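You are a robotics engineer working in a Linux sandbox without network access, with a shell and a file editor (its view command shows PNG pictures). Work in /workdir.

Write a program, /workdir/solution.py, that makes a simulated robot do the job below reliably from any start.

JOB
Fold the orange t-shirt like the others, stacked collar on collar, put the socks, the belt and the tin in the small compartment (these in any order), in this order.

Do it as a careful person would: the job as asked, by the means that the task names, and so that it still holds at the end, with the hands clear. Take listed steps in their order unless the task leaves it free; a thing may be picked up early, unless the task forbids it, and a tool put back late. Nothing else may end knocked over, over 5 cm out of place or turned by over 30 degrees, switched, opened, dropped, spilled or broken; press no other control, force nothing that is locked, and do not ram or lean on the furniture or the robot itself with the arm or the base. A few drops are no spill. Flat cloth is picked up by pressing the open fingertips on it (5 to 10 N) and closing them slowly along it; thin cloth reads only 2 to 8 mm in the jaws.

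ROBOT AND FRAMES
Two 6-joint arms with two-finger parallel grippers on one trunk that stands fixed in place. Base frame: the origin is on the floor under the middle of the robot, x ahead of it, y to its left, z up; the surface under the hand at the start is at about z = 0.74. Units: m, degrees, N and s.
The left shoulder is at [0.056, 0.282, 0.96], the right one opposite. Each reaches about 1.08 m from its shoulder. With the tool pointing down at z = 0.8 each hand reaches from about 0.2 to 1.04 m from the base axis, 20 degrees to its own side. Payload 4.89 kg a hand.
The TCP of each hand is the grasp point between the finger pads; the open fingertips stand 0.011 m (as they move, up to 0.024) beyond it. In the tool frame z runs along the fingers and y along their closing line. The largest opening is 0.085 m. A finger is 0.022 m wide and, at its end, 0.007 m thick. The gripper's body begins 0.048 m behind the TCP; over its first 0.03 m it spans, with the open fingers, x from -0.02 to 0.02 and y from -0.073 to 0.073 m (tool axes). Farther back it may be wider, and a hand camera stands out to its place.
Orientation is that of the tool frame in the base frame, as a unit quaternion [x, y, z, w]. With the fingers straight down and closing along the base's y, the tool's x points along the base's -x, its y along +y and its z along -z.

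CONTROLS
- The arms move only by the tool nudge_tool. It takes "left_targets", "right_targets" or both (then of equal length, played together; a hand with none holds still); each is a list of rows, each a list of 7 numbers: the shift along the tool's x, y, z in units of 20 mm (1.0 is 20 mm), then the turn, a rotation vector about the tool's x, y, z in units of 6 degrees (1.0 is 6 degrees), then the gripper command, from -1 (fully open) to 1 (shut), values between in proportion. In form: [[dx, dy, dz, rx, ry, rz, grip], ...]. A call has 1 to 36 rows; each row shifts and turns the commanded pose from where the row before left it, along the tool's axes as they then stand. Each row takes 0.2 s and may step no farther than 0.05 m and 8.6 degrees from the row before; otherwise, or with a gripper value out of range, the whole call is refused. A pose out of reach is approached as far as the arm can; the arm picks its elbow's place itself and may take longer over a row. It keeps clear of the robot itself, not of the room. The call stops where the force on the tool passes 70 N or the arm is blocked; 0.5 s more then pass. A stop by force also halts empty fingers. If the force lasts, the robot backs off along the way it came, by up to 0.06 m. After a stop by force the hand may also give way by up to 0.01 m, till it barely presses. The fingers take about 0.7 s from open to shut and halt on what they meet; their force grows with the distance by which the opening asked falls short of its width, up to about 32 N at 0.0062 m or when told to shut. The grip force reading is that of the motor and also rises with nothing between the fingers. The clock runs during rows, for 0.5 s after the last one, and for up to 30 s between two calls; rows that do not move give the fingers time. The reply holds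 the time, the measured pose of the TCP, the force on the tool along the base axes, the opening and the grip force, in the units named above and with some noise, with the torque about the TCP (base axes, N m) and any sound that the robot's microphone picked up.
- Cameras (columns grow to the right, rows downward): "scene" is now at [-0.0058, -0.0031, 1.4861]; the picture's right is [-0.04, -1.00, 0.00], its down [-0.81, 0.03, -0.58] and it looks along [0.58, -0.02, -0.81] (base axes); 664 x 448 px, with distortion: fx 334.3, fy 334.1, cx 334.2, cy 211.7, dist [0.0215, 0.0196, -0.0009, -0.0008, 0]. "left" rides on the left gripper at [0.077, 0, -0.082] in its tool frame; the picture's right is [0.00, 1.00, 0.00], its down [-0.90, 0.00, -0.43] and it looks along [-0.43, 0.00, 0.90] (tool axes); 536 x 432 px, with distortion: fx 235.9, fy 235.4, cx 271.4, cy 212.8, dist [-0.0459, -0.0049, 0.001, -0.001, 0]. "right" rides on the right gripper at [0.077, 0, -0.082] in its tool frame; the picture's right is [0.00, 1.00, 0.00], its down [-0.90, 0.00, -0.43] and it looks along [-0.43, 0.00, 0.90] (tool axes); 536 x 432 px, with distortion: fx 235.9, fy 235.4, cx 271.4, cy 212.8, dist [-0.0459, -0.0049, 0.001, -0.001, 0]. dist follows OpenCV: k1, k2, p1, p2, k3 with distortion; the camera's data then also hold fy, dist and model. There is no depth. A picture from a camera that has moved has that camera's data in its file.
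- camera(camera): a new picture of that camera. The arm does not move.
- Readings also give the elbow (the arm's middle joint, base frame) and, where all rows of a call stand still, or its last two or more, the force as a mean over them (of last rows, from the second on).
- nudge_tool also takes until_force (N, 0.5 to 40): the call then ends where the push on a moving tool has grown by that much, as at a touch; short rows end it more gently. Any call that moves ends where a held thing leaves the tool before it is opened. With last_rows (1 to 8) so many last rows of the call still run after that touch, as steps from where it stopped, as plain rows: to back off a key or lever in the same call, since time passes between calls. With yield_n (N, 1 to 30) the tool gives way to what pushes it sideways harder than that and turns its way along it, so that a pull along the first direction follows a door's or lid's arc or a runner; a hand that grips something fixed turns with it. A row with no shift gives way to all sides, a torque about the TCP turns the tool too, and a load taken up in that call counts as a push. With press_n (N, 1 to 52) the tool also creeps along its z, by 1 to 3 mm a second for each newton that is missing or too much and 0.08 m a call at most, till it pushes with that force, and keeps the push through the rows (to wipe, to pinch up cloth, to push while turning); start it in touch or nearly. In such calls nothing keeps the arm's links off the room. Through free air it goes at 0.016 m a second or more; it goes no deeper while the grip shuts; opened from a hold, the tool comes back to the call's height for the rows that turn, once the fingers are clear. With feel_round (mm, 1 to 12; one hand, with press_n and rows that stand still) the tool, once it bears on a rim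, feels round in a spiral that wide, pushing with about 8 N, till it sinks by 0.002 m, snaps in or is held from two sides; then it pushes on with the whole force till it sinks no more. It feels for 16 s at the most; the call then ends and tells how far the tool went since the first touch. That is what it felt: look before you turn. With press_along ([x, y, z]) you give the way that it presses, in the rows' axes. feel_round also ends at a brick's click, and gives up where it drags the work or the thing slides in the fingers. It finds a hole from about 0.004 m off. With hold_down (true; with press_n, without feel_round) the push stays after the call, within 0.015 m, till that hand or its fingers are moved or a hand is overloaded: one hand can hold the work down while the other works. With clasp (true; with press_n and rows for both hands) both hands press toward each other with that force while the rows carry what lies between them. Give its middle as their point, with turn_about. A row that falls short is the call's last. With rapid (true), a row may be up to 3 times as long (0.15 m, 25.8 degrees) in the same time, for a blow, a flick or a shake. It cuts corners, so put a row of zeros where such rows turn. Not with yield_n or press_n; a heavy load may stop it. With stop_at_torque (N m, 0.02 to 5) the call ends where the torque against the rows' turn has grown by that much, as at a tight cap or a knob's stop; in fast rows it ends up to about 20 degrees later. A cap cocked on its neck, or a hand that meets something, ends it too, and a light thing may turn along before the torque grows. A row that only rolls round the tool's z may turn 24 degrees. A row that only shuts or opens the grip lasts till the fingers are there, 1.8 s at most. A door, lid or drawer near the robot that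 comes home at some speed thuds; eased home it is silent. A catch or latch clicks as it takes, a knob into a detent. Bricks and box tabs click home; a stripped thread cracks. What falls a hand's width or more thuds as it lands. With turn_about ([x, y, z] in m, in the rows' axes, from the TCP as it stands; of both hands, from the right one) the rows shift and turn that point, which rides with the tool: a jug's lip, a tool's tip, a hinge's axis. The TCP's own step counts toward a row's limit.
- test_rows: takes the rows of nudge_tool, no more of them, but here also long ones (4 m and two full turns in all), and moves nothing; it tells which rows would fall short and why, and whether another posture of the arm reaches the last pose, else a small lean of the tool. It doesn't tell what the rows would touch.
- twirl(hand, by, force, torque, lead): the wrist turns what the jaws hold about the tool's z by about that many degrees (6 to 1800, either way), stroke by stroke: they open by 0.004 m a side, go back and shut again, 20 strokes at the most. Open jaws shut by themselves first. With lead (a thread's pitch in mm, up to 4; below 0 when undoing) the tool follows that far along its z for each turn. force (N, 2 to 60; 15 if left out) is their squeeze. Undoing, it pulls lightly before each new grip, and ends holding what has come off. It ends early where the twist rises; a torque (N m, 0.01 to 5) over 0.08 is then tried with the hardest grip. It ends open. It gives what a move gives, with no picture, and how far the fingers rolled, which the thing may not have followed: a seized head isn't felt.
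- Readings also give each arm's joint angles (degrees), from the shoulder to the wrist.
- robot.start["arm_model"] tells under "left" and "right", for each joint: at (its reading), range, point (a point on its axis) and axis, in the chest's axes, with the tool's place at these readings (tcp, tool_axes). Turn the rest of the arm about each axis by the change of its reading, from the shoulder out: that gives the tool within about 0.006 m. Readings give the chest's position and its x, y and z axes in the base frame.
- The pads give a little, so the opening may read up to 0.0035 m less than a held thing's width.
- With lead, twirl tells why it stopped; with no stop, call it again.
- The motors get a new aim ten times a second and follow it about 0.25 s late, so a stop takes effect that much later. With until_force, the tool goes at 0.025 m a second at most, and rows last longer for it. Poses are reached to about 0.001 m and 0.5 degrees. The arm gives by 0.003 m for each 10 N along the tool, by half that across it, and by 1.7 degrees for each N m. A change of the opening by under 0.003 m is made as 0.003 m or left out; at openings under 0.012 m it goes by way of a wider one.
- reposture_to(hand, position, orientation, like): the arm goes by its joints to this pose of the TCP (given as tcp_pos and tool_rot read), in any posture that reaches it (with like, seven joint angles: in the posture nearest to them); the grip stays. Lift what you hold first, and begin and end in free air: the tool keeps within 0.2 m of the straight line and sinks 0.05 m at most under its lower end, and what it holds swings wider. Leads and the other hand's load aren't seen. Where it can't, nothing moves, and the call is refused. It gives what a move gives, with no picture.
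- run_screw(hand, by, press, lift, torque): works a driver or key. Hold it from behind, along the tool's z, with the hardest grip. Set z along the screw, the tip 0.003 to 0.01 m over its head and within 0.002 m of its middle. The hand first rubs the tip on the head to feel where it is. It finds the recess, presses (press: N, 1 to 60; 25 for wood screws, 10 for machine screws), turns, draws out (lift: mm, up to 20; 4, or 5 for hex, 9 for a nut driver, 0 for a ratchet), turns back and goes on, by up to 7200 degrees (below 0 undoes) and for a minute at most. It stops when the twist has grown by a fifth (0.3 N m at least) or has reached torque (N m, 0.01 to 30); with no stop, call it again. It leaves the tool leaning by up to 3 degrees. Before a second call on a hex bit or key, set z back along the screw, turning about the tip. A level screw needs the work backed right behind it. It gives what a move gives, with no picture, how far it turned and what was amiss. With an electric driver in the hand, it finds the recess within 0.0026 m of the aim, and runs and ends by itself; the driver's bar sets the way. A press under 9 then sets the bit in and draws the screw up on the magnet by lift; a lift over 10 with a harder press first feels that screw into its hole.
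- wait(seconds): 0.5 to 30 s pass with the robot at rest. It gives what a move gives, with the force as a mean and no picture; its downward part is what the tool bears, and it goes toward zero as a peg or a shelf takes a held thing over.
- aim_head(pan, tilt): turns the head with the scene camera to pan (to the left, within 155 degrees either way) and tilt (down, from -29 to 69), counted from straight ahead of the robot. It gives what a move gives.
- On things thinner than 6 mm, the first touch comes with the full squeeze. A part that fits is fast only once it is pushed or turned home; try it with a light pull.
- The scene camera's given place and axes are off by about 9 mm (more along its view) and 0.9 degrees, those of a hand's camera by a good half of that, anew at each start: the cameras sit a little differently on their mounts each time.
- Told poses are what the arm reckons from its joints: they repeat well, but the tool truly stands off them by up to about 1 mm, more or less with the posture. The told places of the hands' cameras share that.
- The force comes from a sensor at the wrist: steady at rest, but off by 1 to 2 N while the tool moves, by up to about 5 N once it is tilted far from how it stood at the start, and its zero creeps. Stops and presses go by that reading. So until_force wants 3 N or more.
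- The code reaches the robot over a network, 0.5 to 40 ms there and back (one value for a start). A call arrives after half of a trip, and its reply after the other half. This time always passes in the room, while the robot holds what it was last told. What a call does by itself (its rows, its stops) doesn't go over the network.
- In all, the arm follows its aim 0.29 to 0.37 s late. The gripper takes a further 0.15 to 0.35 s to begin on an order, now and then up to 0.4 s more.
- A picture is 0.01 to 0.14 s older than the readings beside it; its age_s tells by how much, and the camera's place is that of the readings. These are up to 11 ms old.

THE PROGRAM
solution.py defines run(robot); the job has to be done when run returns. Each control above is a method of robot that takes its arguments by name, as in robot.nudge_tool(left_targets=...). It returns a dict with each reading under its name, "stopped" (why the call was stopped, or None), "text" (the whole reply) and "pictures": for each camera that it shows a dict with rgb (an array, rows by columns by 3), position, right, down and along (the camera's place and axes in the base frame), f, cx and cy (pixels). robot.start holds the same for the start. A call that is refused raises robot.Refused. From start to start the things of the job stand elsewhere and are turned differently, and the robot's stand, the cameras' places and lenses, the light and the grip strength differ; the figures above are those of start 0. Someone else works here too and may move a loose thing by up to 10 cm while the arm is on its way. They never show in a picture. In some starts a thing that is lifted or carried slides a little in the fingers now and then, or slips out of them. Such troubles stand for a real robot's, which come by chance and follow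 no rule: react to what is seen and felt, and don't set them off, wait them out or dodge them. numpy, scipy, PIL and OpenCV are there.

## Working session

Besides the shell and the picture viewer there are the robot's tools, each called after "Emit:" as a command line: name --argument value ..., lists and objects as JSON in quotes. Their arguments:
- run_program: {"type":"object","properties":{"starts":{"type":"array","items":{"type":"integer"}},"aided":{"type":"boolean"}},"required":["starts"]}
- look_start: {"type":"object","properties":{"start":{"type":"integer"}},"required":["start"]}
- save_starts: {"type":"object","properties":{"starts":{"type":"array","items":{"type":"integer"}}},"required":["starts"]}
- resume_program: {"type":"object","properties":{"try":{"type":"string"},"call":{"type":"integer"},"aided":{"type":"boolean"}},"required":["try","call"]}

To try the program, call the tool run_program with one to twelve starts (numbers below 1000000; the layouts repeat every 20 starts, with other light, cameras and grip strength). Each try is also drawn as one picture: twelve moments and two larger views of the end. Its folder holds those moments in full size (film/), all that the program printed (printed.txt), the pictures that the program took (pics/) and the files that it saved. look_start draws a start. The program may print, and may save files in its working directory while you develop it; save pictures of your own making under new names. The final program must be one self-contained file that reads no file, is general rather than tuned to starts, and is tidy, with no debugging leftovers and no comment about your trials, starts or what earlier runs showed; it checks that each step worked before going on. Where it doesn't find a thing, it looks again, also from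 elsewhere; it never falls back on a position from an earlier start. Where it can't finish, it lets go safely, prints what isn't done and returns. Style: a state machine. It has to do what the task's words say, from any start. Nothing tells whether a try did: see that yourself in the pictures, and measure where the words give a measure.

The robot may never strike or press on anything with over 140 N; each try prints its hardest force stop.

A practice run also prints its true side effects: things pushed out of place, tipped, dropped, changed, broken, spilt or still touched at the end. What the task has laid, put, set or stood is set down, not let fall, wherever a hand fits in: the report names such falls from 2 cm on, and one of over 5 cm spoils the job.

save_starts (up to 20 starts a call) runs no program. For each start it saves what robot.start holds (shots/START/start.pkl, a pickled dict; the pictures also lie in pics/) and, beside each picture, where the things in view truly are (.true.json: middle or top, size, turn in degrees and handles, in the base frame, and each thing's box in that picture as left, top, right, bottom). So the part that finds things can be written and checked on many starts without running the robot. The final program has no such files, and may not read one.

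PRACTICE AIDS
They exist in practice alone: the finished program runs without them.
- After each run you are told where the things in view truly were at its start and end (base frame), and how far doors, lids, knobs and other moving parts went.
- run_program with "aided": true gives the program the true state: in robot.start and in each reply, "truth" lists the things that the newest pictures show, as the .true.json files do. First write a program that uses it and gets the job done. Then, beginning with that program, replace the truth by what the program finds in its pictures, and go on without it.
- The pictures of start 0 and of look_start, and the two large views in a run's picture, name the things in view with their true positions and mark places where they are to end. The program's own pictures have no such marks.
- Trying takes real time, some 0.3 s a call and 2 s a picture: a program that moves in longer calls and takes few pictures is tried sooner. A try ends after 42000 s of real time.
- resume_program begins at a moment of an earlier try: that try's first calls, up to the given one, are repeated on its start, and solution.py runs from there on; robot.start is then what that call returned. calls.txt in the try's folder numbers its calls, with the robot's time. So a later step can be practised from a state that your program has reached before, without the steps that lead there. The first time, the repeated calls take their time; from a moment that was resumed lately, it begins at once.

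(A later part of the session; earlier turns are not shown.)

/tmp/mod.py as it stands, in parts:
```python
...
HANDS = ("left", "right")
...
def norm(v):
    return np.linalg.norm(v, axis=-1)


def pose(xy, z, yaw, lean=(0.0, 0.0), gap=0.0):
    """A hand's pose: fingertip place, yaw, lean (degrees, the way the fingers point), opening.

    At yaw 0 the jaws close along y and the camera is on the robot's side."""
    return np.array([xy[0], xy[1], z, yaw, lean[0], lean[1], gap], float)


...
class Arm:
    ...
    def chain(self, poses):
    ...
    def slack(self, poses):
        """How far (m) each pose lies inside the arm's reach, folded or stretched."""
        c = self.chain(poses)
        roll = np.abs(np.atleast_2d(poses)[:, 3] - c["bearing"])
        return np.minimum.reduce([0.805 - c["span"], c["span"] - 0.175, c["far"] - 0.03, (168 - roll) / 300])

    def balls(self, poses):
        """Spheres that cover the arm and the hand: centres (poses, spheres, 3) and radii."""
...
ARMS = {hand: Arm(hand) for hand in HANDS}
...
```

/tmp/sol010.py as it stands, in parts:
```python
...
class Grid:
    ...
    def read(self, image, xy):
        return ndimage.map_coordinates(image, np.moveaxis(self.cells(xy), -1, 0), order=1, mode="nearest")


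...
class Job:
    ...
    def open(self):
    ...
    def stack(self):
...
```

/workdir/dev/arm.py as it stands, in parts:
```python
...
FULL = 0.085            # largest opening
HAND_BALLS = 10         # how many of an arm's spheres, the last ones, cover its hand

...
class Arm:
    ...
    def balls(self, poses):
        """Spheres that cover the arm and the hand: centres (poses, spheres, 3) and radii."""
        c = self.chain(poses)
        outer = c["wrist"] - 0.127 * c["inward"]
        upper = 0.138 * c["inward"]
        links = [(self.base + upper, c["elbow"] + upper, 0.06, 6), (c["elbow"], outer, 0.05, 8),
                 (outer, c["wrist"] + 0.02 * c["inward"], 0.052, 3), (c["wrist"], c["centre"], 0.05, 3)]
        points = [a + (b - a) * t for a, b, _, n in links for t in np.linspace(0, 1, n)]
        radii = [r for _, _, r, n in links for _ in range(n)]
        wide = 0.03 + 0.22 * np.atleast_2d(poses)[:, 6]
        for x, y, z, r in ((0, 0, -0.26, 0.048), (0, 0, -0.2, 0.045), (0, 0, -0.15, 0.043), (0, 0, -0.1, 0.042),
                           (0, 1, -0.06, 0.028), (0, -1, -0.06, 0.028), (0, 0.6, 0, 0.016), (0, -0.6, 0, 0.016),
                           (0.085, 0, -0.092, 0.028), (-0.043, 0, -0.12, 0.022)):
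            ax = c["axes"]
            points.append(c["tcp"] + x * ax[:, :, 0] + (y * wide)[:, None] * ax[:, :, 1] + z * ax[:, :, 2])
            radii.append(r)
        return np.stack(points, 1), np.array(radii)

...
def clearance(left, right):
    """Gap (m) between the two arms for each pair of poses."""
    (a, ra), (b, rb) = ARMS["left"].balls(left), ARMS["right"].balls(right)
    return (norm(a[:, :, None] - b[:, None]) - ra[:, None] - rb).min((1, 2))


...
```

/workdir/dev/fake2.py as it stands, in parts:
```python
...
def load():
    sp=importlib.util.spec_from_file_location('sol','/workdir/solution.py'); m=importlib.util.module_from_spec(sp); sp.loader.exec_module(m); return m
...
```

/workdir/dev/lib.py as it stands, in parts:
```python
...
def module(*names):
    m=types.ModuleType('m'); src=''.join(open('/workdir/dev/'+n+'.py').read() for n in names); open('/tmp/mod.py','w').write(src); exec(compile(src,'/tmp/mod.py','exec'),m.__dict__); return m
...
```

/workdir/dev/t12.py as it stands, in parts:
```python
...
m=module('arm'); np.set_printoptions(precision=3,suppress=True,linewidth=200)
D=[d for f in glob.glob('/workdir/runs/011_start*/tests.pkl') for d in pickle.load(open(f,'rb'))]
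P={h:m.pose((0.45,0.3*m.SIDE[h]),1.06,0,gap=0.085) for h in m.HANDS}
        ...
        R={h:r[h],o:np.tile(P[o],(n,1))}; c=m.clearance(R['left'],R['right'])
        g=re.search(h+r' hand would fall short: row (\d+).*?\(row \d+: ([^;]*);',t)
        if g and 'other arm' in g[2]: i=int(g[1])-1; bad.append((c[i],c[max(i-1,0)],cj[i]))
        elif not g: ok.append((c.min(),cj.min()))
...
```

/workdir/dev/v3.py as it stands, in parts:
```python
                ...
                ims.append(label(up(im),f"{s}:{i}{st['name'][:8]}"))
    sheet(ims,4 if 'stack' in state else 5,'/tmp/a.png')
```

```bash
cd /workdir/dev; cat > t13.py <<'E'
from lib import *
import re,collections,pickle
m=module('arm'); np.set_printoptions(precision=3,suppress=True,linewidth=200)
D=[d for f in sorted(glob.glob('/workdir/runs/011_start*/tests.pkl')) for d in pickle.load(open(f,'rb'))]
OK=[];BAD=[]
for k,r,t in D:
    if 'REFUSED' in t: continue
    g=[(int(a)-1,w) for a,w in re.findall(r'\(row (\d+): ([^;]*);',t)]
    f=[int(a)-1 for a in re.findall(r'fall short: row (\d+)',t)]
    n=min(f) if f else len(r['left'])
    if f and 'other arm' in t: BAD.append((r['left'][n],r['right'][n]))
    for i in range(max(0,n-12),n,1 if f else 3): OK.append((r['left'][i],r['right'][i]))
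    if not f: OK.append((r['left'][-1],r['right'][-1]))
    if 'body' in t: print(t[:150].replace('\n',' '), r['left'][n], r['right'][n])
OK=np.array(OK);BAD=np.array(BAD); pickle.dump((OK,BAD),open('/tmp/okbad.pkl','wb'))
names=['up']*6+['fore']*8+['w1']*3+['w2']*3+['h26','h20','h15','h10','kn','kn','tip','tip','cam','back']
def pairs(X):
    (a,ra),(b,rb)=m.ARMS['left'].balls(X[:,0]),m.ARMS['right'].balls(X[:,1])
    d=m.norm(a[:,:,None]-b[:,None])-ra[:,None]-rb; k=d.reshape(len(X),-1).argmin(1)
    return d.min((1,2)),[tuple(sorted((names[i//30],names[i%30]))) for i in k]
do,po=pairs(OK); db,pb=pairs(BAD)
for p,n in collections.Counter(pb+po[::20]).most_common(22):
    b=db[[x==p for x in pb]]; o=do[[x==p for x in po]]
    print(p,'bad',len(b),np.percentile(b,[0,50,100]) if len(b) else '', 'ok',len(o),np.percentile(o,[0,5]) if len(o) else '')
X=np.array([[m.pose((0.808,0.14),0.839,-98,gap=.04),m.pose((0.39,0.198),0.813,-98,gap=.04)],[m.pose((0.808,0.14),0.924,-98,gap=.04),m.pose((0.39,0.198),0.85,-98,gap=.04)],
 [m.pose((0.448,-0.18),0.91,12,gap=.085),m.pose((0.806,-0.1),0.913,14,gap=.085)],[m.pose((0.456,0.274),0.894,10,gap=.085),m.pose((0.212,0.232),0.887,10,gap=.085)],
 [m.pose((0.259,0.558),0.898,-82,(-20,-3),.085),m.pose((0.282,0.398),0.877,97,(-21,5),.085)],[m.pose((0.223,0.554),0.833,-80,(-31,-6),.03),m.pose((0.252,0.4),0.824,100,(-28,5),.03)]])
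print(pairs(X)); print([m.ARMS[h].slack(X[:,i]) for i,h in enumerate(m.HANDS)])
E
python3 t13.py
```

```text
right hand would fall short: row 9, 10, 11, 12, 13, 14, 15, 16, 17, 18, 19, 20, 21, 22, 23, 24, 25, 26, 27, 28, 29, 30, 31, 32, 33, 34, 35 (row 9: the [ 0.402  0.4    0.76  43.753  0.     0.     0.   ] [ 0.186  0.193  0.76  43.753  0.     0.     0.   ]
left hand would fall short: row 23, 24, 25, 26, 27, 28, 29, 30, 31, 32, 33, 34, 35 (row 23: the arm would meet the robot's body; short by 0.003 m and  [  0.17   -0.272   0.782  -4.293  -4.485 -24.594   0.085] [  0.394  -0.3     0.782  -4.293  -4.485 -24.594   0.085]
right hand would fall short: row 3, 4, 5, 6, 7, 8, 9, 10, 11, 12, 13, 14, 15, 16, 17, 18, 19, 20, 21, 22, 23, 24, 25, 26, 27, 28, 29, 30, 31, 32, 33,  [ 0.279 -0.139  0.942 88.864  0.     0.     0.036] [ 0.268 -0.438  0.942 49.107  0.     0.     0.036]
left hand would fall short: row 9, 10, 11, 12, 13, 14, 15, 16, 17, 18, 19, 20, 21, 22, 23, 24, 25, 26, 27, 28, 29, 30, 31, 32, 33, 34, 35 (row 9: the  [ 0.156 -0.111  0.779 41.242  0.     0.     0.036] [ 0.396 -0.386  0.779 41.242  0.     0.     0.036]
left hand would fall short: row 19, 20, 21, 22, 23, 24, 25, 26, 27, 28, 29, 30 (row 19: the arm would meet the robot's body; short by 0.006 m and 1.0  [  0.259   0.464   0.937 102.103   0.      0.      0.085] [  0.299   0.237   0.937 102.103   0.      0.      0.085]
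left hand would fall short: row 9, 10, 11, 12, 13, 14, 15, 16, 17, 18, 19, 20, 21, 22, 23, 24, 25, 26, 27, 28, 29, 30, 31, 32, 33, 34, 35 (row 9: the  [  0.217  -0.14    0.745 -47.999  -3.838  14.501   0.036] [  0.417  -0.363   0.745 -47.999  -3.838  14.501   0.036]
right hand would fall short: row 11, 12, 13, 14, 15, 16, 17, 18, 19, 20, 21, 22, 23, 24, 25, 26, 27, 28, 29, 30 (row 11: the arm would meet the robot' [  0.422   0.517   0.779 -35.906   0.      0.      0.036] [  0.178   0.18    0.779 -35.906   0.      0.      0.036]
left hand would fall short: row 10, 11, 12, 13, 14, 15, 16, 17, 18, 19, 20, 21, 22, 23, 24, 25, 26, 27, 28, 29, 30, 31, 32, 33, 34, 35 (row 10: the ar [  0.19   -0.2     0.777 -45.731 -12.55    8.215   0.085] [  0.398  -0.414   0.777 -45.731 -12.55    8.215   0.085]
left hand would fall short: row 17, 18, 19, 20, 21, 22, 23, 24, 25, 26, 27, 28, 29, 30, 31, 32, 33, 34, 35 (row 17: the arm would meet the robot's bod [  0.302   0.323   0.946 -11.543   7.191 -23.944   0.085] [  0.262   0.081   0.946 -11.543   7.191 -23.944   0.085]
right hand would fall short: row 19, 20, 21, 22, 23, 24, 25, 26, 27, 28, 29, 30, 31, 32, 33, 34, 35 (row 19: the arm would meet the robot's body; shor [  0.442   0.451   0.785 -38.985   0.      0.      0.036] [  0.199   0.148   0.785 -38.985   0.      0.      0.036]
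right hand would fall short: row 9, 10, 11, 12, 13, 14, 15, 16, 17, 18, 19, 20, 21, 22, 23, 24, 25, 26, 27, 28, 29, 30, 31, 32, 33, 34, 35 (row 9: the [  0.383   0.505   0.752 -31.733  -1.47   14.928   0.085] [  0.189   0.19    0.752 -31.733  -1.47   14.928   0.085]
right hand would fall short: row 23, 24, 25, 26, 27, 28, 29, 30, 31, 32, 33, 34, 35 (row 23: the arm would meet the robot's body; short by 0.005 m and [  0.572   0.282   0.751 -66.396   2.403 -14.806   0.   ] [  0.219   0.131   0.751 -66.396   2.403 -14.806   0.   ]
right hand would fall short: row 5, 6, 7, 8, 9, 10, 11, 12, 13, 14, 15, 16, 17, 18, 19, 20, 21, 22, 23, 24, 25, 26, 27, 28, 29, 30, 31, 32, 33, 34, 35 [  0.365  -0.035   0.809  32.657  16.628 -18.669   0.036] [  0.142  -0.198   0.809  32.657  16.628 -18.669   0.036]
('cam', 'up') bad 49 [-0.026  0.001  0.021] ok 776 [-0.026 -0.016]
('back', 'back') bad 0  ok 1680 [-0.026 -0.026]
('up', 'w1') bad 41 [-0.028 -0.008  0.018] ok 634 [-0.027 -0.023]
('back', 'cam') bad 0  ok 1447 [-0.026 -0.025]
('kn', 'kn') bad 0  ok 1109 [-0.026 -0.026]
('kn', 'up') bad 32 [-0.018  0.017  0.034] ok 335 [-0.026  0.004]
('w1', 'w2') bad 1 [0.002 0.002 0.002] ok 703 [-0.026 -0.025]
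('cam', 'h10') bad 0  ok 615 [-0.026 -0.026]
('h26', 'up') bad 15 [-0.023 -0.006  0.007] ok 197 [-0.025 -0.019]
('cam', 'kn') bad 0  ok 269 [-0.026 -0.023]
('fore', 'h26') bad 7 [-0.018 -0.01   0.007] ok 119 [-0.027 -0.026]
('up', 'w2') bad 7 [-0.015  0.003  0.021] ok 55 [-0.026 -0.011]
('back', 'w1') bad 4 [-0.014 -0.009  0.003] ok 74 [-0.017 -0.012]
('w1', 'w1') bad 4 [-0.014 -0.013 -0.005] ok 39 [-0.026 -0.026]
('h26', 'w1') bad 0  ok 142 [-0.026 -0.025]
('back', 'h15') bad 1 [-0.02 -0.02 -0.02] ok 115 [-0.026 -0.026]
('cam', 'cam') bad 0  ok 155 [-0.026 -0.025]
('h20', 'w1') bad 1 [-0.019 -0.019 -0.019] ok 120 [-0.026 -0.025]
('cam', 'h15') bad 0  ok 76 [-0.026 -0.026]
('fore', 'w2') bad 0  ok 38 [-0.026 -0.014]
('fore', 'h20') bad 1 [-0.012 -0.012 -0.012] ok 4 [-0.011 -0.009]
('h10', 'kn') bad 0  ok 42 [-0.026 -0.026]
(array([0.034, 0.029, 0.006, 0.018, 0.023, 0.027]), [('h26', 'up'), ('up', 'w1'), ('up', 'w1'), ('cam', 'up'), ('kn', 'up'), ('kn', 'up')])
[array([0.103, 0.08 , 0.166, 0.185, 0.114, 0.088]), array([0.064, 0.064, 0.071, 0.217, 0.038, 0.047])]
```

```bash
cd /workdir/dev; cat > t14.py <<'E'
from lib import *
import pickle,collections
from scipy.optimize import minimize
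m=module('arm'); np.set_printoptions(precision=3,suppress=True,linewidth=200)
OK,BAD=pickle.load(open('/tmp/okbad.pkl','rb'))
X=np.array([[m.pose((0.808,0.14),0.839,-98,gap=.04),m.pose((0.39,0.198),0.813,-98,gap=.04)],[m.pose((0.808,0.14),0.924,-98,gap=.04),m.pose((0.39,0.198),0.85,-98,gap=.04)],
 [m.pose((0.448,-0.18),0.91,12,gap=.085),m.pose((0.806,-0.1),0.913,14,gap=.085)],[m.pose((0.456,0.274),0.894,10,gap=.085),m.pose((0.212,0.232),0.887,10,gap=.085)],
 [m.pose((0.259,0.558),0.898,-82,(-20,-3),.085),m.pose((0.282,0.398),0.877,97,(-21,5),.085)],[m.pose((0.223,0.554),0.833,-80,(-31,-6),.03),m.pose((0.252,0.4),0.824,100,(-28,5),.03)]])
def geo(X,h,o):
    A,B=m.ARMS[h],m.ARMS[o]; i=m.HANDS.index(h); c=A.chain(X[:,i]); b,rb=B.balls(X[:,1-i])
    ax=(c['elbow']-A.base)/0.425; d=b-A.base
    return (d*ax[:,None]).sum(2),(d*c['inward'][:,None]).sum(2),(d*np.cross(ax,c['inward'])[:,None]).sum(2),rb
names=np.array(['up']*6+['fore']*8+['w1']*3+['w2']*3+['h26','h20','h15','h10','kn','kn','tip','tip','cam','back'])
def near(X):
    G=[geo(X,*p) for p in (m.HANDS,m.HANDS[::-1])]
    u,v,w=[np.hstack([g[k] for g in G]) for k in range(3)]; r=np.r_[G[0][3],G[1][3]]
    d=np.sqrt((u-np.clip(u,0,0.425))**2+(v-0.138)**2+w**2)-r; k=d.argmin(1); n=np.arange(len(X))
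    return d[n,k],names[k%30],u[n,k],v[n,k],w[n,k]
db,nb,ub,vb,wb=near(BAD); do,no,uo,vo,wo=near(OK)
print('real',np.c_[near(X)[0],near(X)[2],near(X)[3],near(X)[4]],near(X)[1])
import matplotlib; matplotlib.use('Agg'); import matplotlib.pyplot as plt
f,ax=plt.subplots(2,4,figsize=(15,7))
for a,n in zip(ax.ravel(),['cam','w1','kn','h26','w2','back','h20','tip']):
    s=(no==n)&(do<0.1); a.plot(uo[s],do[s],'g.',ms=2); s=(nb==n)&(db<0.12); a.plot(ub[s],db[s],'r.'); a.set_title(n)
plt.savefig('/tmp/a.png',dpi=70)
E
python3 t14.py
```

```text
real [[ 0.092  0.365  0.156  0.139]
 [ 0.088  0.382  0.156  0.135]
 [ 0.066  0.416  0.218 -0.087]
 [ 0.071  0.039  0.201  0.076]
 [ 0.083 -0.023  0.185  0.098]
 [ 0.087 -0.058  0.177  0.091]] ['h26' 'h26' 'w1' 'cam' 'kn' 'kn']Traceback (most recent call last):
  File "/workdir/dev/t14.py", line 21, in <module>
    import matplotlib; matplotlib.use('Agg'); import matplotlib.pyplot as plt
    ^^^^^^^^^^^^^^^^^
ModuleNotFoundError: No module named 'matplotlib'
```

View /tmp/a.png

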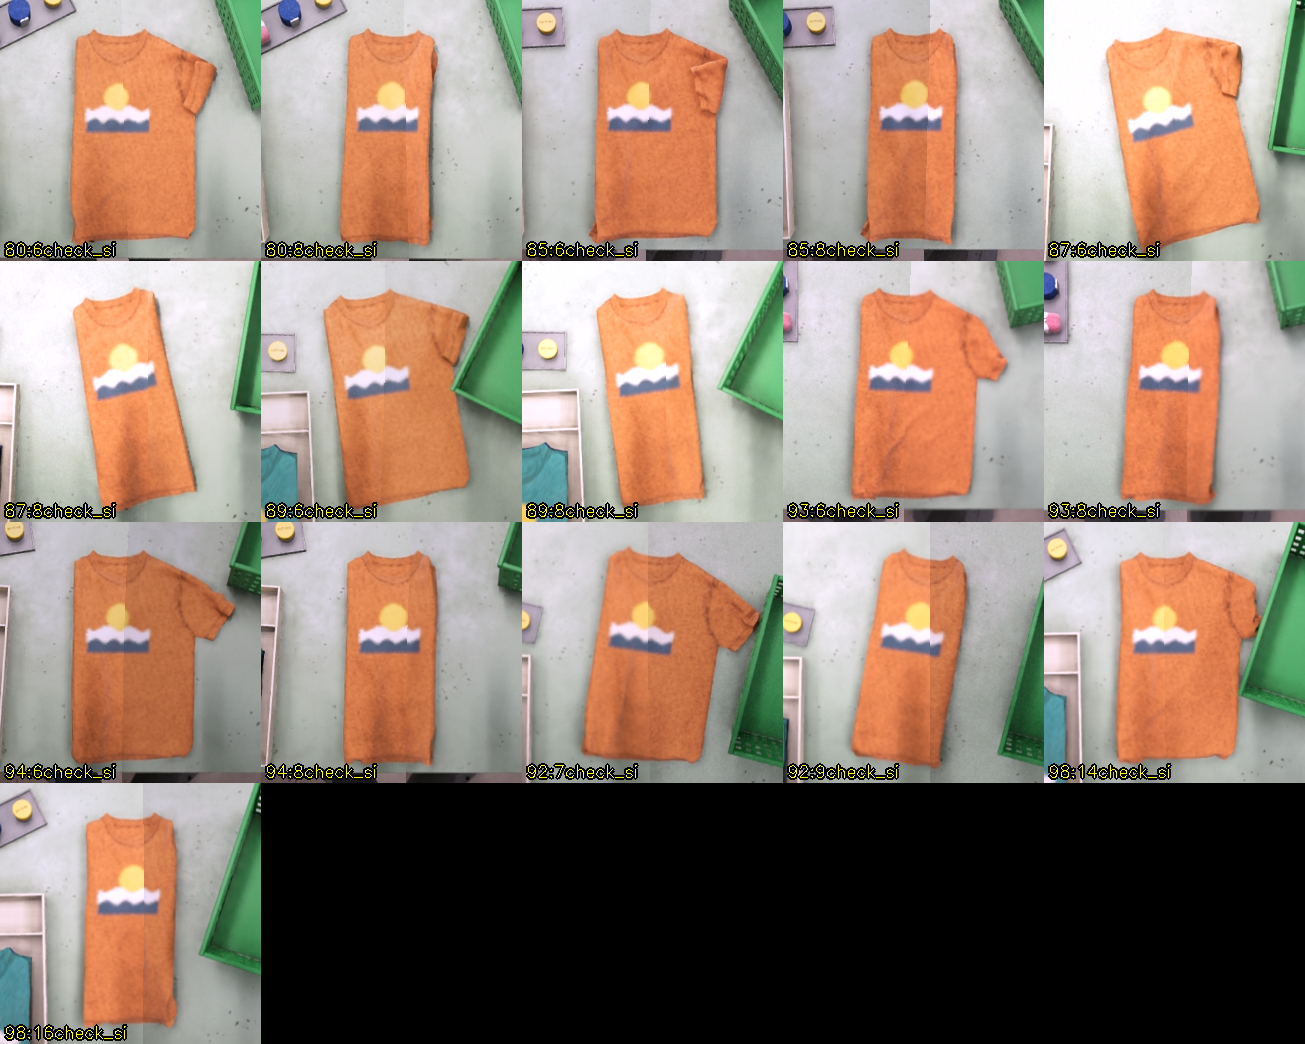

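```bash
cd /workdir/dev; sed -i '/^import matplotlib/,$d' t14.py; cat >> t14.py <<'E'
for lo,hi in ((-1,0.06),(0.06,0.16),(0.16,0.3),(0.3,0.38),(0.38,1)):
  for n in ['cam','w1','kn','h26','w2']:
    s=(no==n)&(do<0.1)&(uo>lo)&(uo<hi); t=(nb==n)&(db<0.11)&(ub>lo)&(ub<hi)
    if t.sum(): print((lo,hi),n,'bad',t.sum(),np.percentile(db[t],[0,50,100]),'ok',s.sum(),np.percentile(do[s],[0,5,25]) if s.sum() else '')
r=db>0.095; (a,ra),(b,rb)=m.ARMS['left'].balls(BAD[r,0]),m.ARMS['right'].balls(BAD[r,1]); d=m.norm(a[:,:,None]-b[:,None])-ra[:,None]-rb; k=d.reshape(len(d),-1).argmin(1)
print([(names[i//30]+str(i//30),names[i%30]+str(i%30),round(float(x),3)) for i,x in zip(k,d.min((1,2)))])
E
python3 t14.py; sed -n 1,227p things.py | grep -n "class Room" ; awk '/^class Room/,/^class Item/' things.py
```

```text
real [[ 0.092  0.365  0.156  0.139]
 [ 0.088  0.382  0.156  0.135]
 [ 0.066  0.416  0.218 -0.087]
 [ 0.071  0.039  0.201  0.076]
 [ 0.083 -0.023  0.185  0.098]
 [ 0.087 -0.058  0.177  0.091]] ['h26' 'h26' 'w1' 'cam' 'kn' 'kn']
(-1, 0.06) cam bad 26 [0.052 0.064 0.075] ok 167 [0.028 0.039 0.073]
(-1, 0.06) kn bad 16 [0.069 0.081 0.091] ok 47 [0.035 0.043 0.086]
(-1, 0.06) w2 bad 1 [0.057 0.057 0.057] ok 0 
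(0.06, 0.16) cam bad 9 [0.039 0.053 0.06 ] ok 81 [0.048 0.057 0.064]
(0.06, 0.16) w1 bad 19 [0.022 0.043 0.072] ok 244 [0.027 0.037 0.048]
(0.06, 0.16) kn bad 4 [0.062 0.079 0.092] ok 13 [0.053 0.068 0.085]
(0.06, 0.16) h26 bad 8 [0.045 0.062 0.067] ok 87 [0.045 0.052 0.061]
(0.06, 0.16) w2 bad 4 [0.063 0.066 0.076] ok 9 [0.079 0.08  0.081]
(0.16, 0.3) cam bad 13 [0.032 0.047 0.108] ok 136 [0.02  0.035 0.052]
(0.16, 0.3) w1 bad 15 [0.034 0.057 0.105] ok 196 [0.03  0.034 0.051]
(0.16, 0.3) kn bad 10 [0.04  0.05  0.066] ok 50 [0.035 0.051 0.061]
(0.16, 0.3) h26 bad 8 [0.037 0.047 0.061] ok 90 [0.034 0.039 0.053]
(0.16, 0.3) w2 bad 1 [0.061 0.061 0.061] ok 16 [0.064 0.068 0.076]
(0.3, 0.38) cam bad 3 [0.035 0.039 0.06 ] ok 45 [0.028 0.034 0.046]
(0.3, 0.38) w1 bad 4 [0.047 0.064 0.073] ok 62 [0.028 0.034 0.051]
(0.3, 0.38) kn bad 1 [0.067 0.067 0.067] ok 11 [0.031 0.035 0.045]
(0.38, 1) cam bad 1 [0.08 0.08 0.08] ok 39 [0.031 0.032 0.041]
(0.38, 1) w1 bad 10 [0.038 0.064 0.099] ok 169 [0.029 0.034 0.054]
[('h2620', 'fore11', -0.0), ('h2620', 'fore9', -0.012), ('w116', 'back29', -0.014), ('w114', 'w116', -0.005), ('w116', 'w114', -0.014), ('back29', 'w116', -0.014), ('fore11', 'h2620', -0.008), ('h2620', 'fore10', -0.018), ('h1522', 'back29', -0.02), ('w114', 'w116', -0.012), ('w116', 'h2021', -0.019), ('h2620', 'fore10', -0.01), ('w116', 'back29', -0.004), ('h1522', 'fore10', -0.01), ('w116', 'w114', -0.013)]
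155:class Room:
class Room:
    """The table's free surface and the heights of the things on it."""
    LEVELS = np.array([0.0, 0.035, 0.07, 0.1])

    def __init__(self, views):
        self.grid = grid = Grid((0.62, 0.08), (0.55, 0.85), 0.005)
        self.empty = []
        for level in self.LEVELS:
            plans = [v.plan(grid, TABLE + level) for v in views]
            self.empty.append(np.any([is_table(im, 0.6) & valid for im, valid in plans], 0))
        bare = largest(opened(closed(self.empty[0], 1), 3))
        corners = cv2.boxPoints(cv2.minAreaRect(np.float32(np.argwhere(bare)[:, ::-1])))
        self.table = cv2.fillPoly(np.zeros(grid.shape, np.uint8), [np.int32(np.round(corners))], 1) > 0
        self.things = np.zeros(grid.shape, bool)
        self.edge = self.distance(~self.table)

    def distance(self, mask):
        """Signed distance (m) from a mask."""
        if not mask.any():
            return np.ones(mask.shape)
        return (ndimage.distance_transform_edt(~mask) - ndimage.distance_transform_edt(mask)) * self.grid.cell

    def furnish(self, shirt, box):
        grid = self.grid
        boxed = box.covers(grid.xy, 0.003)
        rest = (self.edge > 0.02) & ~closed(self.empty[0], 1) & ~box.covers(grid.xy, 0.012)
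        rest = opened(rest & ~grown(shirt.covers(grid.xy), 5), 3)
        self.things = rest | boxed
        solid = [grown(rest, 3) & ~closed(empty, 1) for empty in self.empty[1:]]
        layers = [self.things, opened(solid[0], 2) | boxed] + [opened(s, 4) for s in solid[1:]]
        self.gaps = [self.distance(layer) for layer in layers]

    def room_for_cloth(self, xy):
        """Least distance of points (last but one axis) from the things and from the table's edge."""
        cells = np.clip(np.int32(self.grid.cells(xy) + 0.5), 0, np.array(self.grid.shape) - 1)
        return np.minimum(self.gaps[0], self.edge + 0.005)[cells[..., 0], cells[..., 1]].min(-1)

    def room_for_hand(self, hand, poses):
        """Least distance of a hand from the things, over its poses."""
        centres, radii = ARMS[hand].balls(poses)
        centres, radii = centres[:, -HAND_BALLS:], radii[-HAND_BALLS:]
        return min((np.hypot(np.maximum(self.grid.read(gap, centres[..., :2]), 0),
                             np.maximum(centres[..., 2] - TABLE - level - 0.008, 0)) - radii).min()
                   for gap, level in zip(self.gaps, self.LEVELS))


ITEMS = {"socks": is_pink, "belt": is_blue, "tin": is_yellow}


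class Item:
```

```bash
cd /workdir/dev; cat > t15.py <<'E'
from lib import *
import re,collections,pickle
m=module('arm'); np.set_printoptions(precision=3,suppress=True,linewidth=200)
D=[d for f in sorted(glob.glob('/workdir/runs/011_start*/tests.pkl')) for d in pickle.load(open(f,'rb'))]
def meas(h,q):
    b,r=m.ARMS[h].balls(q); tr=m.norm(b[:,:,:2])-r; own=m.norm(b[:,-10:,None]-b[:,None,:6])-r[-10:,None]-r[:6]
    k=tr[:,1:].argmin(1)+1
    return np.c_[tr[:,1:].min(1),k,b[np.arange(len(b)),k],own.min((1,2))]
ok=[]
for k,r,t in D:
    if 'REFUSED' in t: continue
    for h in m.HANDS:
        g=re.search(h+r' hand would fall short: row (\d+).*?\(row \d+: ([^;]*);',t)
        if g and 'body' in g[2]: print(h,meas(h,r[h][int(g[1])-1:int(g[1])]))
        if 'short' not in t: ok.append(meas(h,r[h]))
ok=np.vstack(ok); print(np.percentile(ok[:,0],[0,0.1,0.5,1]),np.percentile(ok[:,5],[0,0.1,0.5,1]))
print(ok[np.argsort(ok[:,0])[:200:25]])
E
python3 t15.py
```

```text
right [[ 0.087  5.     0.032 -0.144  1.31   0.348]]
left [[0.08  5.    0.045 0.132 1.301 0.307]]
right [[ 0.057  5.    -0.077 -0.088  1.226  0.051]]
left [[ 0.048 16.     0.096 -0.028  1.044  0.328]]
left [[ 0.012  5.    -0.03   0.066  1.217  0.048]]
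left [[0.08  5.    0.056 0.128 1.299 0.367]]
right [[ 0.102 16.     0.12   0.096  1.045  0.349]]
left [[0.076 5.    0.057 0.124 1.294 0.371]]
left [[ 0.071  5.    -0.089  0.097  1.231  0.023]]
right [[ 0.1   16.     0.136  0.068  1.051  0.344]]
right [[ 0.087 16.     0.132  0.044  0.986  0.307]]
right [[ 0.084  5.     0.042 -0.138  1.306  0.364]]
right [[ 0.077 20.     0.063 -0.108  1.066  0.099]]
[-0.012  0.04   0.055  0.066] [0.041 0.072 0.097 0.121]
[[-0.012 16.     0.039 -0.006  1.424  0.33 ]
 [ 0.021  5.     0.041  0.07   1.237  0.122]
 [ 0.03  16.     0.082 -0.001  1.29   0.359]
 [ 0.036 16.     0.088  0.009  1.463  0.359]
 [ 0.041 28.     0.068  0.008  1.289  0.34 ]
 [ 0.043  5.     0.086 -0.056  1.218  0.301]
 [ 0.044 16.     0.088  0.037  1.021  0.326]
 [ 0.045  5.     0.084 -0.063  1.228  0.305]]
```

```bash
cd /workdir/dev; python3 - <<'E'
import re
s=open('arm.py').read()
s=s.replace('''links = [(self.base + upper, c["elbow"] + upper, 0.06, 6), (c["elbow"], outer, 0.05, 8),''','''links = [(self.base + upper, c["elbow"] + upper, 0.084, UPPER_BALLS), (c["elbow"], outer, 0.055, 8),''')
s=s.replace('''HAND_BALLS = 10         # how many of an arm's spheres, the last ones, cover its hand''','''UPPER_BALLS, HAND_BALLS = 8, 10     # of an arm's spheres, the first cover the upper arm and the last the hand
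TRUNK = 0.085           # the radius of the trunk and the head''')
s=s.replace('''    """Gap (m) between the two arms for each pair of poses."""
    (a, ra), (b, rb) = ARMS["left"].balls(left), ARMS["right"].balls(right)
    return (norm(a[:, :, None] - b[:, None]) - ra[:, None] - rb).min((1, 2))
''','''    """For each pair of poses, the least gap (m) between the arms, to the trunk, or from a hand to its own arm."""
    def gap(one, other, first=slice(None), second=slice(None)):
        (a, ra), (b, rb) = one, other
        return (norm(a[:, first, None] - b[:, None, second]) - ra[first, None] - rb[second]).min((1, 2))

    arms = ARMS["left"].balls(left), ARMS["right"].balls(right)
    gaps = [gap(*arms)] + [gap(arm, arm, slice(UPPER_BALLS), slice(-HAND_BALLS, None)) for arm in arms]
    return np.min(gaps + [(norm(centres[..., :2]) - radii).min(1) - TRUNK for centres, radii in arms], 0)
''')
open('arm.py','w').write(s)
E
cat > t16.py <<'E'
from lib import *
import re,pickle
m=module('arm'); np.set_printoptions(precision=3,suppress=True,linewidth=200)
OK,BAD=pickle.load(open('/tmp/okbad.pkl','rb')); print('bad',np.percentile(m.clearance(BAD[:,0],BAD[:,1]),[50,90,95,100]))
import sys
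for f in sorted(glob.glob(f'/workdir/runs/{sys.argv[1]}_start*/log.txt')):
    st=None
    for l in open(f):
        if l.startswith('== STATE'): st=l.split()[-1]
        g=re.findall(r'\| [lr] \[([^\]]*)\] \[([^\]]*)\] F\[[^\]]*\] w=([\d.]+)',l)
        if len(g)==2:
            q=[np.r_[np.float64(a.split()),np.float64(b.split()),float(w)/1000][None] for a,b,w in g]; c=m.clearance(*q)[0]
            if c<0.012: print(f[-10:-8],l[:5],st,round(c,3),q[0][0,:4],q[1][0,:4])
E
python3 t16.py 010
```

```text
bad [-0.032 -0.014 -0.007  0.008]
80 [ 45] fold_side 0.005 [ 0.64   0.03   0.753 -2.   ] [ 0.264  0.042  0.752 -2.   ]
80 [ 69] stack -0.026 [  0.263   0.405   0.8   -83.   ] [ 0.282  0.256  0.801 97.   ]
80 [ 70] stack -0.016 [  0.249   0.403   0.886 -83.   ] [ 0.267  0.253  0.884 97.   ]
82 [ 62] fold_side -0.018 [ 0.452 -0.175  0.915 10.   ] [ 0.808 -0.101  0.909 12.   ]
82 [ 66] fold_side -0.016 [ 0.446 -0.181  0.911 12.   ] [ 0.804 -0.102  0.914 14.   ]
82 [ 70] fold_side -0.016 [ 0.447 -0.179  0.909 12.   ] [ 0.806 -0.1    0.913 14.   ]
82 [ 74] fold_side -0.017 [ 0.448 -0.181  0.91  12.   ] [ 0.806 -0.102  0.912 14.   ]
82 [ 78] fold_side -0.016 [ 0.448 -0.18   0.909 13.   ] [ 0.806 -0.101  0.913 14.   ]
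82 [101] stack 0.007 [  0.425   0.363   0.801 -79.   ] [  0.457   0.202   0.803 101.   ]
82 [102] stack 0.012 [  0.41    0.36    0.888 -78.   ] [  0.443   0.201   0.886 101.   ]
85 [ 56] fold_side -0.008 [ 0.395 -0.169  0.752 -2.   ] [ 0.773 -0.177  0.752 -2.   ]
85 [ 57] fold_side -0.001 [ 0.396 -0.198  0.837 -1.   ] [ 0.773 -0.208  0.836 -2.   ]
85 [ 69] stack -0.001 [  0.418   0.337   0.804 -87.   ] [ 0.426  0.205  0.803 93.   ]
85 [ 70] stack 0.01 [  0.404   0.338   0.886 -87.   ] [ 0.41   0.204  0.886 92.   ]
87 [ 28] spread -0.024 [ 0.307 -0.257  0.842  3.   ] [ 0.581 -0.242  0.841  3.   ]
87 [ 31] spread -0.038 [ 0.307 -0.257  0.746  3.   ] [ 0.581 -0.242  0.745  3.   ]
87 [ 32] spread -0.038 [ 0.307 -0.256  0.743  3.   ] [ 0.581 -0.241  0.743  3.   ]
89 [ 45] fold_side 0.006 [0.749 0.12  0.752 7.   ] [0.374 0.073 0.752 7.   ]
89 [ 69] stack -0.004 [  0.268   0.344   0.8   -86.   ] [ 0.278  0.197  0.8   94.   ]
90 [ 47] open -0.043 [   0.659    0.175    0.755 -105.   ] [   0.291    0.275    0.755 -105.   ]
90 [ 48] open -0.023 [   0.678    0.171    0.84  -105.   ] [   0.27     0.281    0.84  -105.   ]
90 [ 55] open 0.003 [  0.652   0.175   0.748 -79.   ] [  0.275   0.128   0.748 -85.   ]
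90 [ 56] open 0.002 [  0.653   0.174   0.745 -79.   ] [  0.274   0.128   0.747 -85.   ]
90 [ 60] open -0.044 [   0.66     0.175    0.754 -105.   ] [   0.29     0.272    0.754 -105.   ]
90 [ 61] open -0.021 [   0.677    0.17     0.84  -105.   ] [   0.27     0.28     0.839 -105.   ]
90 [ 71] spread 0.011 [0.236 0.227 0.752 8.   ] [  0.515   0.269   0.75  188.   ]
90 [ 72] spread 0.009 [0.231 0.244 0.834 8.   ] [  0.511   0.282   0.835 188.   ]
90 [ 82] spread 0.009 [0.235 0.227 0.75  8.   ] [  0.514   0.272   0.753 188.   ]
90 [ 83] spread 0.009 [0.229 0.244 0.833 8.   ] [  0.514   0.283   0.835 188.   ]
90 [ 87] spread -0.011 [ 0.456  0.274  0.894 10.   ] [ 0.212  0.232  0.887 10.   ]
90 [ 91] spread -0.012 [ 0.455  0.272  0.87  10.   ] [ 0.211  0.23   0.863 10.   ]
90 [ 95] spread -0.007 [ 0.456  0.267  0.84  10.   ] [ 0.212  0.224  0.84  10.   ]
90 [ 98] spread -0.043 [ 0.456  0.267  0.746 10.   ] [ 0.212  0.225  0.746 10.   ]
90 [ 99] spread -0.044 [ 0.457  0.267  0.743 10.   ] [ 0.213  0.226  0.744 10.   ]
90 [124] fold_side -0.013 [ 0.617  0.178  0.753 15.   ] [ 0.274  0.085  0.753 15.   ]
90 [147] stack -0.023 [  0.482   0.595   1.042 -81.   ] [ 0.508  0.441  1.041 99.   ]
90 [148] stack -0.041 [  0.264   0.563   0.799 -82.   ] [ 0.287  0.409  0.799 99.   ]
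90 [149] stack -0.045 [  0.248   0.56    0.883 -82.   ] [ 0.271  0.406  0.882 98.   ]
90 [150] check_stack -0.039 [  0.259   0.558   0.898 -82.   ] [ 0.282  0.398  0.877 97.   ]
91 [ 57] fold_side 0.0 [ 0.857  0.041  0.837 -6.   ] [ 0.499  0.082  0.835 -6.   ]
91 [ 94] stack -0.005 [  0.431   0.366   0.804 -90.   ] [ 0.431  0.207  0.804 90.   ]
91 [ 95] stack 0.004 [  0.417   0.367   0.889 -90.   ] [ 0.415  0.206  0.888 90.   ]
92 [ 24] open 0.007 [  0.808   0.14    0.839 -98.   ] [  0.39    0.198   0.813 -98.   ]
92 [ 25] open 0.007 [  0.808   0.14    0.925 -98.   ] [  0.39    0.198   0.813 -98.   ]
92 [ 26] open 0.005 [  0.808   0.14    0.924 -98.   ] [  0.39    0.198   0.85  -98.   ]
92 [ 27] inspect 0.011 [  0.789   0.14    0.936 -97.   ] [  0.391   0.196   0.852 -96.   ]
92 [ 48] fold_side 0.005 [ 0.763  0.073  0.752 -9.   ] [ 0.397  0.132  0.753 -9.   ]
92 [ 49] fold_side 0.012 [ 0.769  0.102  0.837 -9.   ] [ 0.402  0.163  0.837 -9.   ]
92 [ 58] fold_side 0.009 [ 0.764  0.058  0.908 -8.   ] [ 0.391  0.114  0.909 -9.   ]
92 [ 71] stack 0.01 [  0.484   0.446   1.039 -90.   ] [ 0.485  0.288  1.04  89.   ]
92 [ 72] stack -0.028 [  0.264   0.447   0.801 -90.   ] [ 0.262  0.291  0.801 90.   ]
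92 [ 73] stack -0.029 [  0.248   0.447   0.885 -90.   ] [ 0.247  0.293  0.884 89.   ]
93 [ 69] stack -0.03 [  0.424   0.508   0.804 -79.   ] [  0.454   0.355   0.804 101.   ]
93 [ 70] stack -0.036 [  0.409   0.505   0.889 -79.   ] [  0.438   0.353   0.889 100.   ]
94 [ 23] open -0.002 [  0.707   0.113   0.756 -98.   ] [  0.329   0.167   0.757 -98.   ]
94 [ 24] open 0.002 [  0.728   0.109   0.84  -98.   ] [  0.309   0.168   0.84  -98.   ]
94 [ 45] fold_side -0.003 [ 0.676  0.063  0.752 -1.   ] [ 0.305  0.071  0.752 -1.   ]
94 [ 69] stack -0.015 [  0.33    0.422   0.801 -94.   ] [ 0.322  0.266  0.801 87.   ]
94 [ 70] stack -0.014 [  0.315   0.423   0.885 -93.   ] [ 0.306  0.266  0.885 87.   ]
95 [ 23] open 0.009 [  0.33   -0.136   0.756 105.   ] [  0.698  -0.035   0.754 105.   ]
95 [ 24] open -0.001 [  0.309  -0.14    0.84  105.   ] [  0.718  -0.03    0.84  105.   ]
95 [ 45] fold_side 0.006 [ 0.621  0.206  0.752 28.   ] [ 0.302  0.039  0.752 27.   ]
95 [ 68] stack -0.025 [  0.472   0.598   1.06  -80.   ] [  0.501   0.444   1.055 100.   ]
95 [ 69] stack -0.037 [  0.239   0.559   0.791 -80.   ] [  0.268   0.403   0.79  100.   ]
95 [ 70] stack -0.041 [  0.223   0.554   0.833 -80.   ] [  0.252   0.4     0.824 100.   ]
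95 [ 71] stack -0.041 [  0.223   0.554   0.882 -80.   ] [  0.252   0.4     0.824 100.   ]
95 [ 72] stack -0.041 [  0.223   0.554   0.882 -80.   ] [  0.252   0.4     0.824 100.   ]
98 [ 71] spread 0.01 [ 0.336 -0.133  0.747 -3.   ] [ 0.6   -0.145  0.746 -3.   ]
98 [ 72] spread 0.009 [ 0.337 -0.133  0.743 -3.   ] [ 0.6   -0.144  0.742 -3.   ]
98 [109] stack 0.003 [  0.301   0.326   0.801 -88.   ] [ 0.306  0.173  0.802 93.   ]
```

```bash
cd /workdir/dev; cat > t17.py <<'E'
from lib import *
import re,pickle
from scipy.optimize import minimize
m=module('arm'); np.set_printoptions(precision=3,suppress=True,linewidth=200)
OK,BAD=pickle.load(open('/tmp/okbad.pkl','rb'))
R=[];RB=[]
for f in sorted(glob.glob(f'/workdir/runs/010_start*/log.txt')):
    L=open(f).read().splitlines()
    for i,l in enumerate(L):
        g=re.findall(r'\| [lr] \[([^\]]*)\] \[([^\]]*)\] F\[[^\]]*\] w=([\d.]+)',l)
        if len(g)==2:
            q=[np.r_[np.float64(a.split()),np.float64(b.split()),float(w)/1000] for a,b,w in g]
            (RB if i+1<len(L) and 'fell short' in L[i+1] else R).append(q)
R=np.array(R);RB=np.array(RB)
def tr(X):
    o=[]
    for i,h in enumerate(m.HANDS):
        b,r=m.ARMS[h].balls(X[:,i]); d=m.norm(b[...,:2]); o.append(np.c_[d[:,7],(d[:,8:]-r[8:]).min(1),(m.norm(b[:,-10:,None]-b[:,None,:8])-r[-10:,None]).min((1,2))])
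    return np.minimum(*o)
print('trunk elbow, other, own',np.percentile(tr(R),[0,0.5,1,2],axis=0),tr(RB))
def geo(X):
    out=[]
    for i,(h,o) in enumerate((m.HANDS,m.HANDS[::-1])):
        A,B=m.ARMS[h],m.ARMS[o]; c=A.chain(X[:,i]); b,rb=B.balls(X[:,1-i]); b,rb=b[:,8:],rb[8:]
        ax=(c['elbow']-A.base)/0.425; d=b-A.base
        out.append(np.stack([(d*ax[:,None]).sum(2),(d*c['inward'][:,None]).sum(2),(d*np.cross(ax,c['inward'])[:,None]).sum(2)],-1))
    return np.concatenate(out,1),np.r_[rb,rb]
def dist(G,p):
    g,r=G; t=np.linspace(0,1,8); c=np.c_[t*0.425,np.full(8,p[3]),np.zeros(8)]; rad=np.interp(t,[0,0.3,0.7,1],[p[0],p[1],p[1],p[2]])
    grp=np.r_[np.zeros(8),np.full(6,p[4]),np.full(4,p[5]),np.full(4,p[6]),p[7],0]; 
    return (m.norm(g[:,:,None]-c)-rad-(r+np.r_[grp,grp])[:,None]).min((1,2))
p0=np.array([0.075,0.06,0.075,0.138,0,0,0,0.]); sel=lambda X:X[dist(geo(X),p0)<0.04]
S=[geo(sel(x)) for x in (OK,BAD,R,RB)]; print([len(s[0]) for s in S])
def loss(p):
    d=[dist(s,p) for s in S]; f=lambda x:np.logaddexp(0,x/0.005).sum()
    return 0.25*f(-d[0])+f(d[1])+2*f(-d[2])+4*f(d[3])+2e4*((p-p0)**2).sum()
p=minimize(loss,p0,method='Powell').x; print(p)
for s,n in zip(S,'OK BAD R RB'.split()): print(n,np.percentile(dist(s,p),[0,5,25,50,75,95,100]))
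print(dist(geo(RB),p))
E
python3 t17.py
```

```text
trunk elbow, other, own [[0.124 0.107 0.122]
 [0.131 0.136 0.153]
 [0.137 0.141 0.173]
 [0.153 0.15  0.205]] [[0.2   0.281 0.429]
 [0.197 0.278 0.429]
 [0.198 0.278 0.428]
 [0.197 0.278 0.429]
 [0.197 0.279 0.428]
 [0.176 0.161 0.292]
 [0.169 0.159 0.29 ]
 [0.131 0.213 0.208]
 [0.176 0.256 0.423]
 [0.18  0.256 0.427]
 [0.133 0.213 0.208]]
[1628, 152, 26, 10]
[ 0.079  0.046  0.07   0.141 -0.011 -0.002  0.009 -0.008]
OK [-0.045 -0.016  0.004  0.015  0.029  0.046  0.063]
BAD [-0.024 -0.016 -0.009 -0.003  0.003  0.017  0.039]
R [-0.007 -0.004  0.022  0.037  0.044  0.056  0.057]
RB [-0.005 -0.004  0.     0.005  0.006  0.022  0.034]
[ 0.005  0.006  0.006  0.005  0.006  0.005 -0.001 -0.005  0.034  0.047 -0.002]
```

```bash
cd /workdir/dev; python3 - <<'E'
s=open('arm.py').read()
s=s.replace('''        links = [(self.base + upper, c["elbow"] + upper, 0.084, UPPER_BALLS), (c["elbow"], outer, 0.055, 8),
                 (outer, c["wrist"] + 0.02 * c["inward"], 0.052, 3), (c["wrist"], c["centre"], 0.05, 3)]
        points = [a + (b - a) * t for a, b, _, n in links for t in np.linspace(0, 1, n)]
        radii = [r for _, _, r, n in links for _ in range(n)]
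''','''        links = [(self.base + upper, c["elbow"] + upper, [0.084, 0.075, 0.058, 0.055, 0.055, 0.062, 0.082, 0.084]),
                 (c["elbow"], outer, [0.05] * 8), (outer, c["wrist"] + 0.02 * c["inward"], [0.05] * 3),
                 (c["wrist"], c["centre"], [0.05] * 3)]
        points = [a + (b - a) * t for a, b, sizes in links for t in np.linspace(0, 1, len(sizes))]
        radii = [r for _, _, sizes in links for r in sizes]
''')
s=s.replace("TRUNK = 0.085           # the radius of the trunk and the head\n","")
s=s.replace('''between the arms, to the trunk, or from a hand to its own arm.''','''between the arms, or between a hand and its own arm.''')
s=s.replace('''    gaps = [gap(*arms)] + [gap(arm, arm, slice(UPPER_BALLS), slice(-HAND_BALLS, None)) for arm in arms]
    return np.min(gaps + [(norm(centres[..., :2]) - radii).min(1) - TRUNK for centres, radii in arms], 0)
''','''    return np.min([gap(*arms)] + [gap(arm, arm, slice(UPPER_BALLS), slice(-HAND_BALLS, None)) for arm in arms], 0)
''')
open('arm.py','w').write(s)
E
python3 t16.py 010 | cut -c1-34 | tr '\n' ';'; python3 v3.py 010 inspect 0.32 90 98 91 82
```

```text
bad [-0.012  0.001  0.006  0.017];82 [ 62] fold_side -0.016 [ 0.452 ;82 [ 66] fold_side -0.014 [ 0.446 ;82 [ 70] fold_side -0.014 [ 0.447 ;82 [ 74] fold_side -0.015 [ 0.448 ;82 [ 78] fold_side -0.014 [ 0.448 ;90 [ 87] spread -0.006 [ 0.456  0.;90 [ 91] spread -0.012 [ 0.455  0.;90 [ 95] spread -0.007 [ 0.456  0.;90 [149] stack -0.0 [  0.248   0.5;90 [150] check_stack -0.0 [  0.259;91 [ 57] fold_side 0.002 [ 0.857  ;92 [ 24] open 0.01 [  0.808   0.14;92 [ 26] open 0.007 [  0.808   0.1;92 [ 58] fold_side 0.009 [ 0.764  ;92 [ 73] stack -0.001 [  0.248   0;94 [ 24] open 0.01 [  0.728   0.10;95 [ 24] open 0.001 [  0.309  -0.1;95 [ 70] stack 0.003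 [  0.223   0.;95 [ 71] stack 0.003 [  0.223   0.;95 [ 72] stack 0.003 [  0.223   0.;
```

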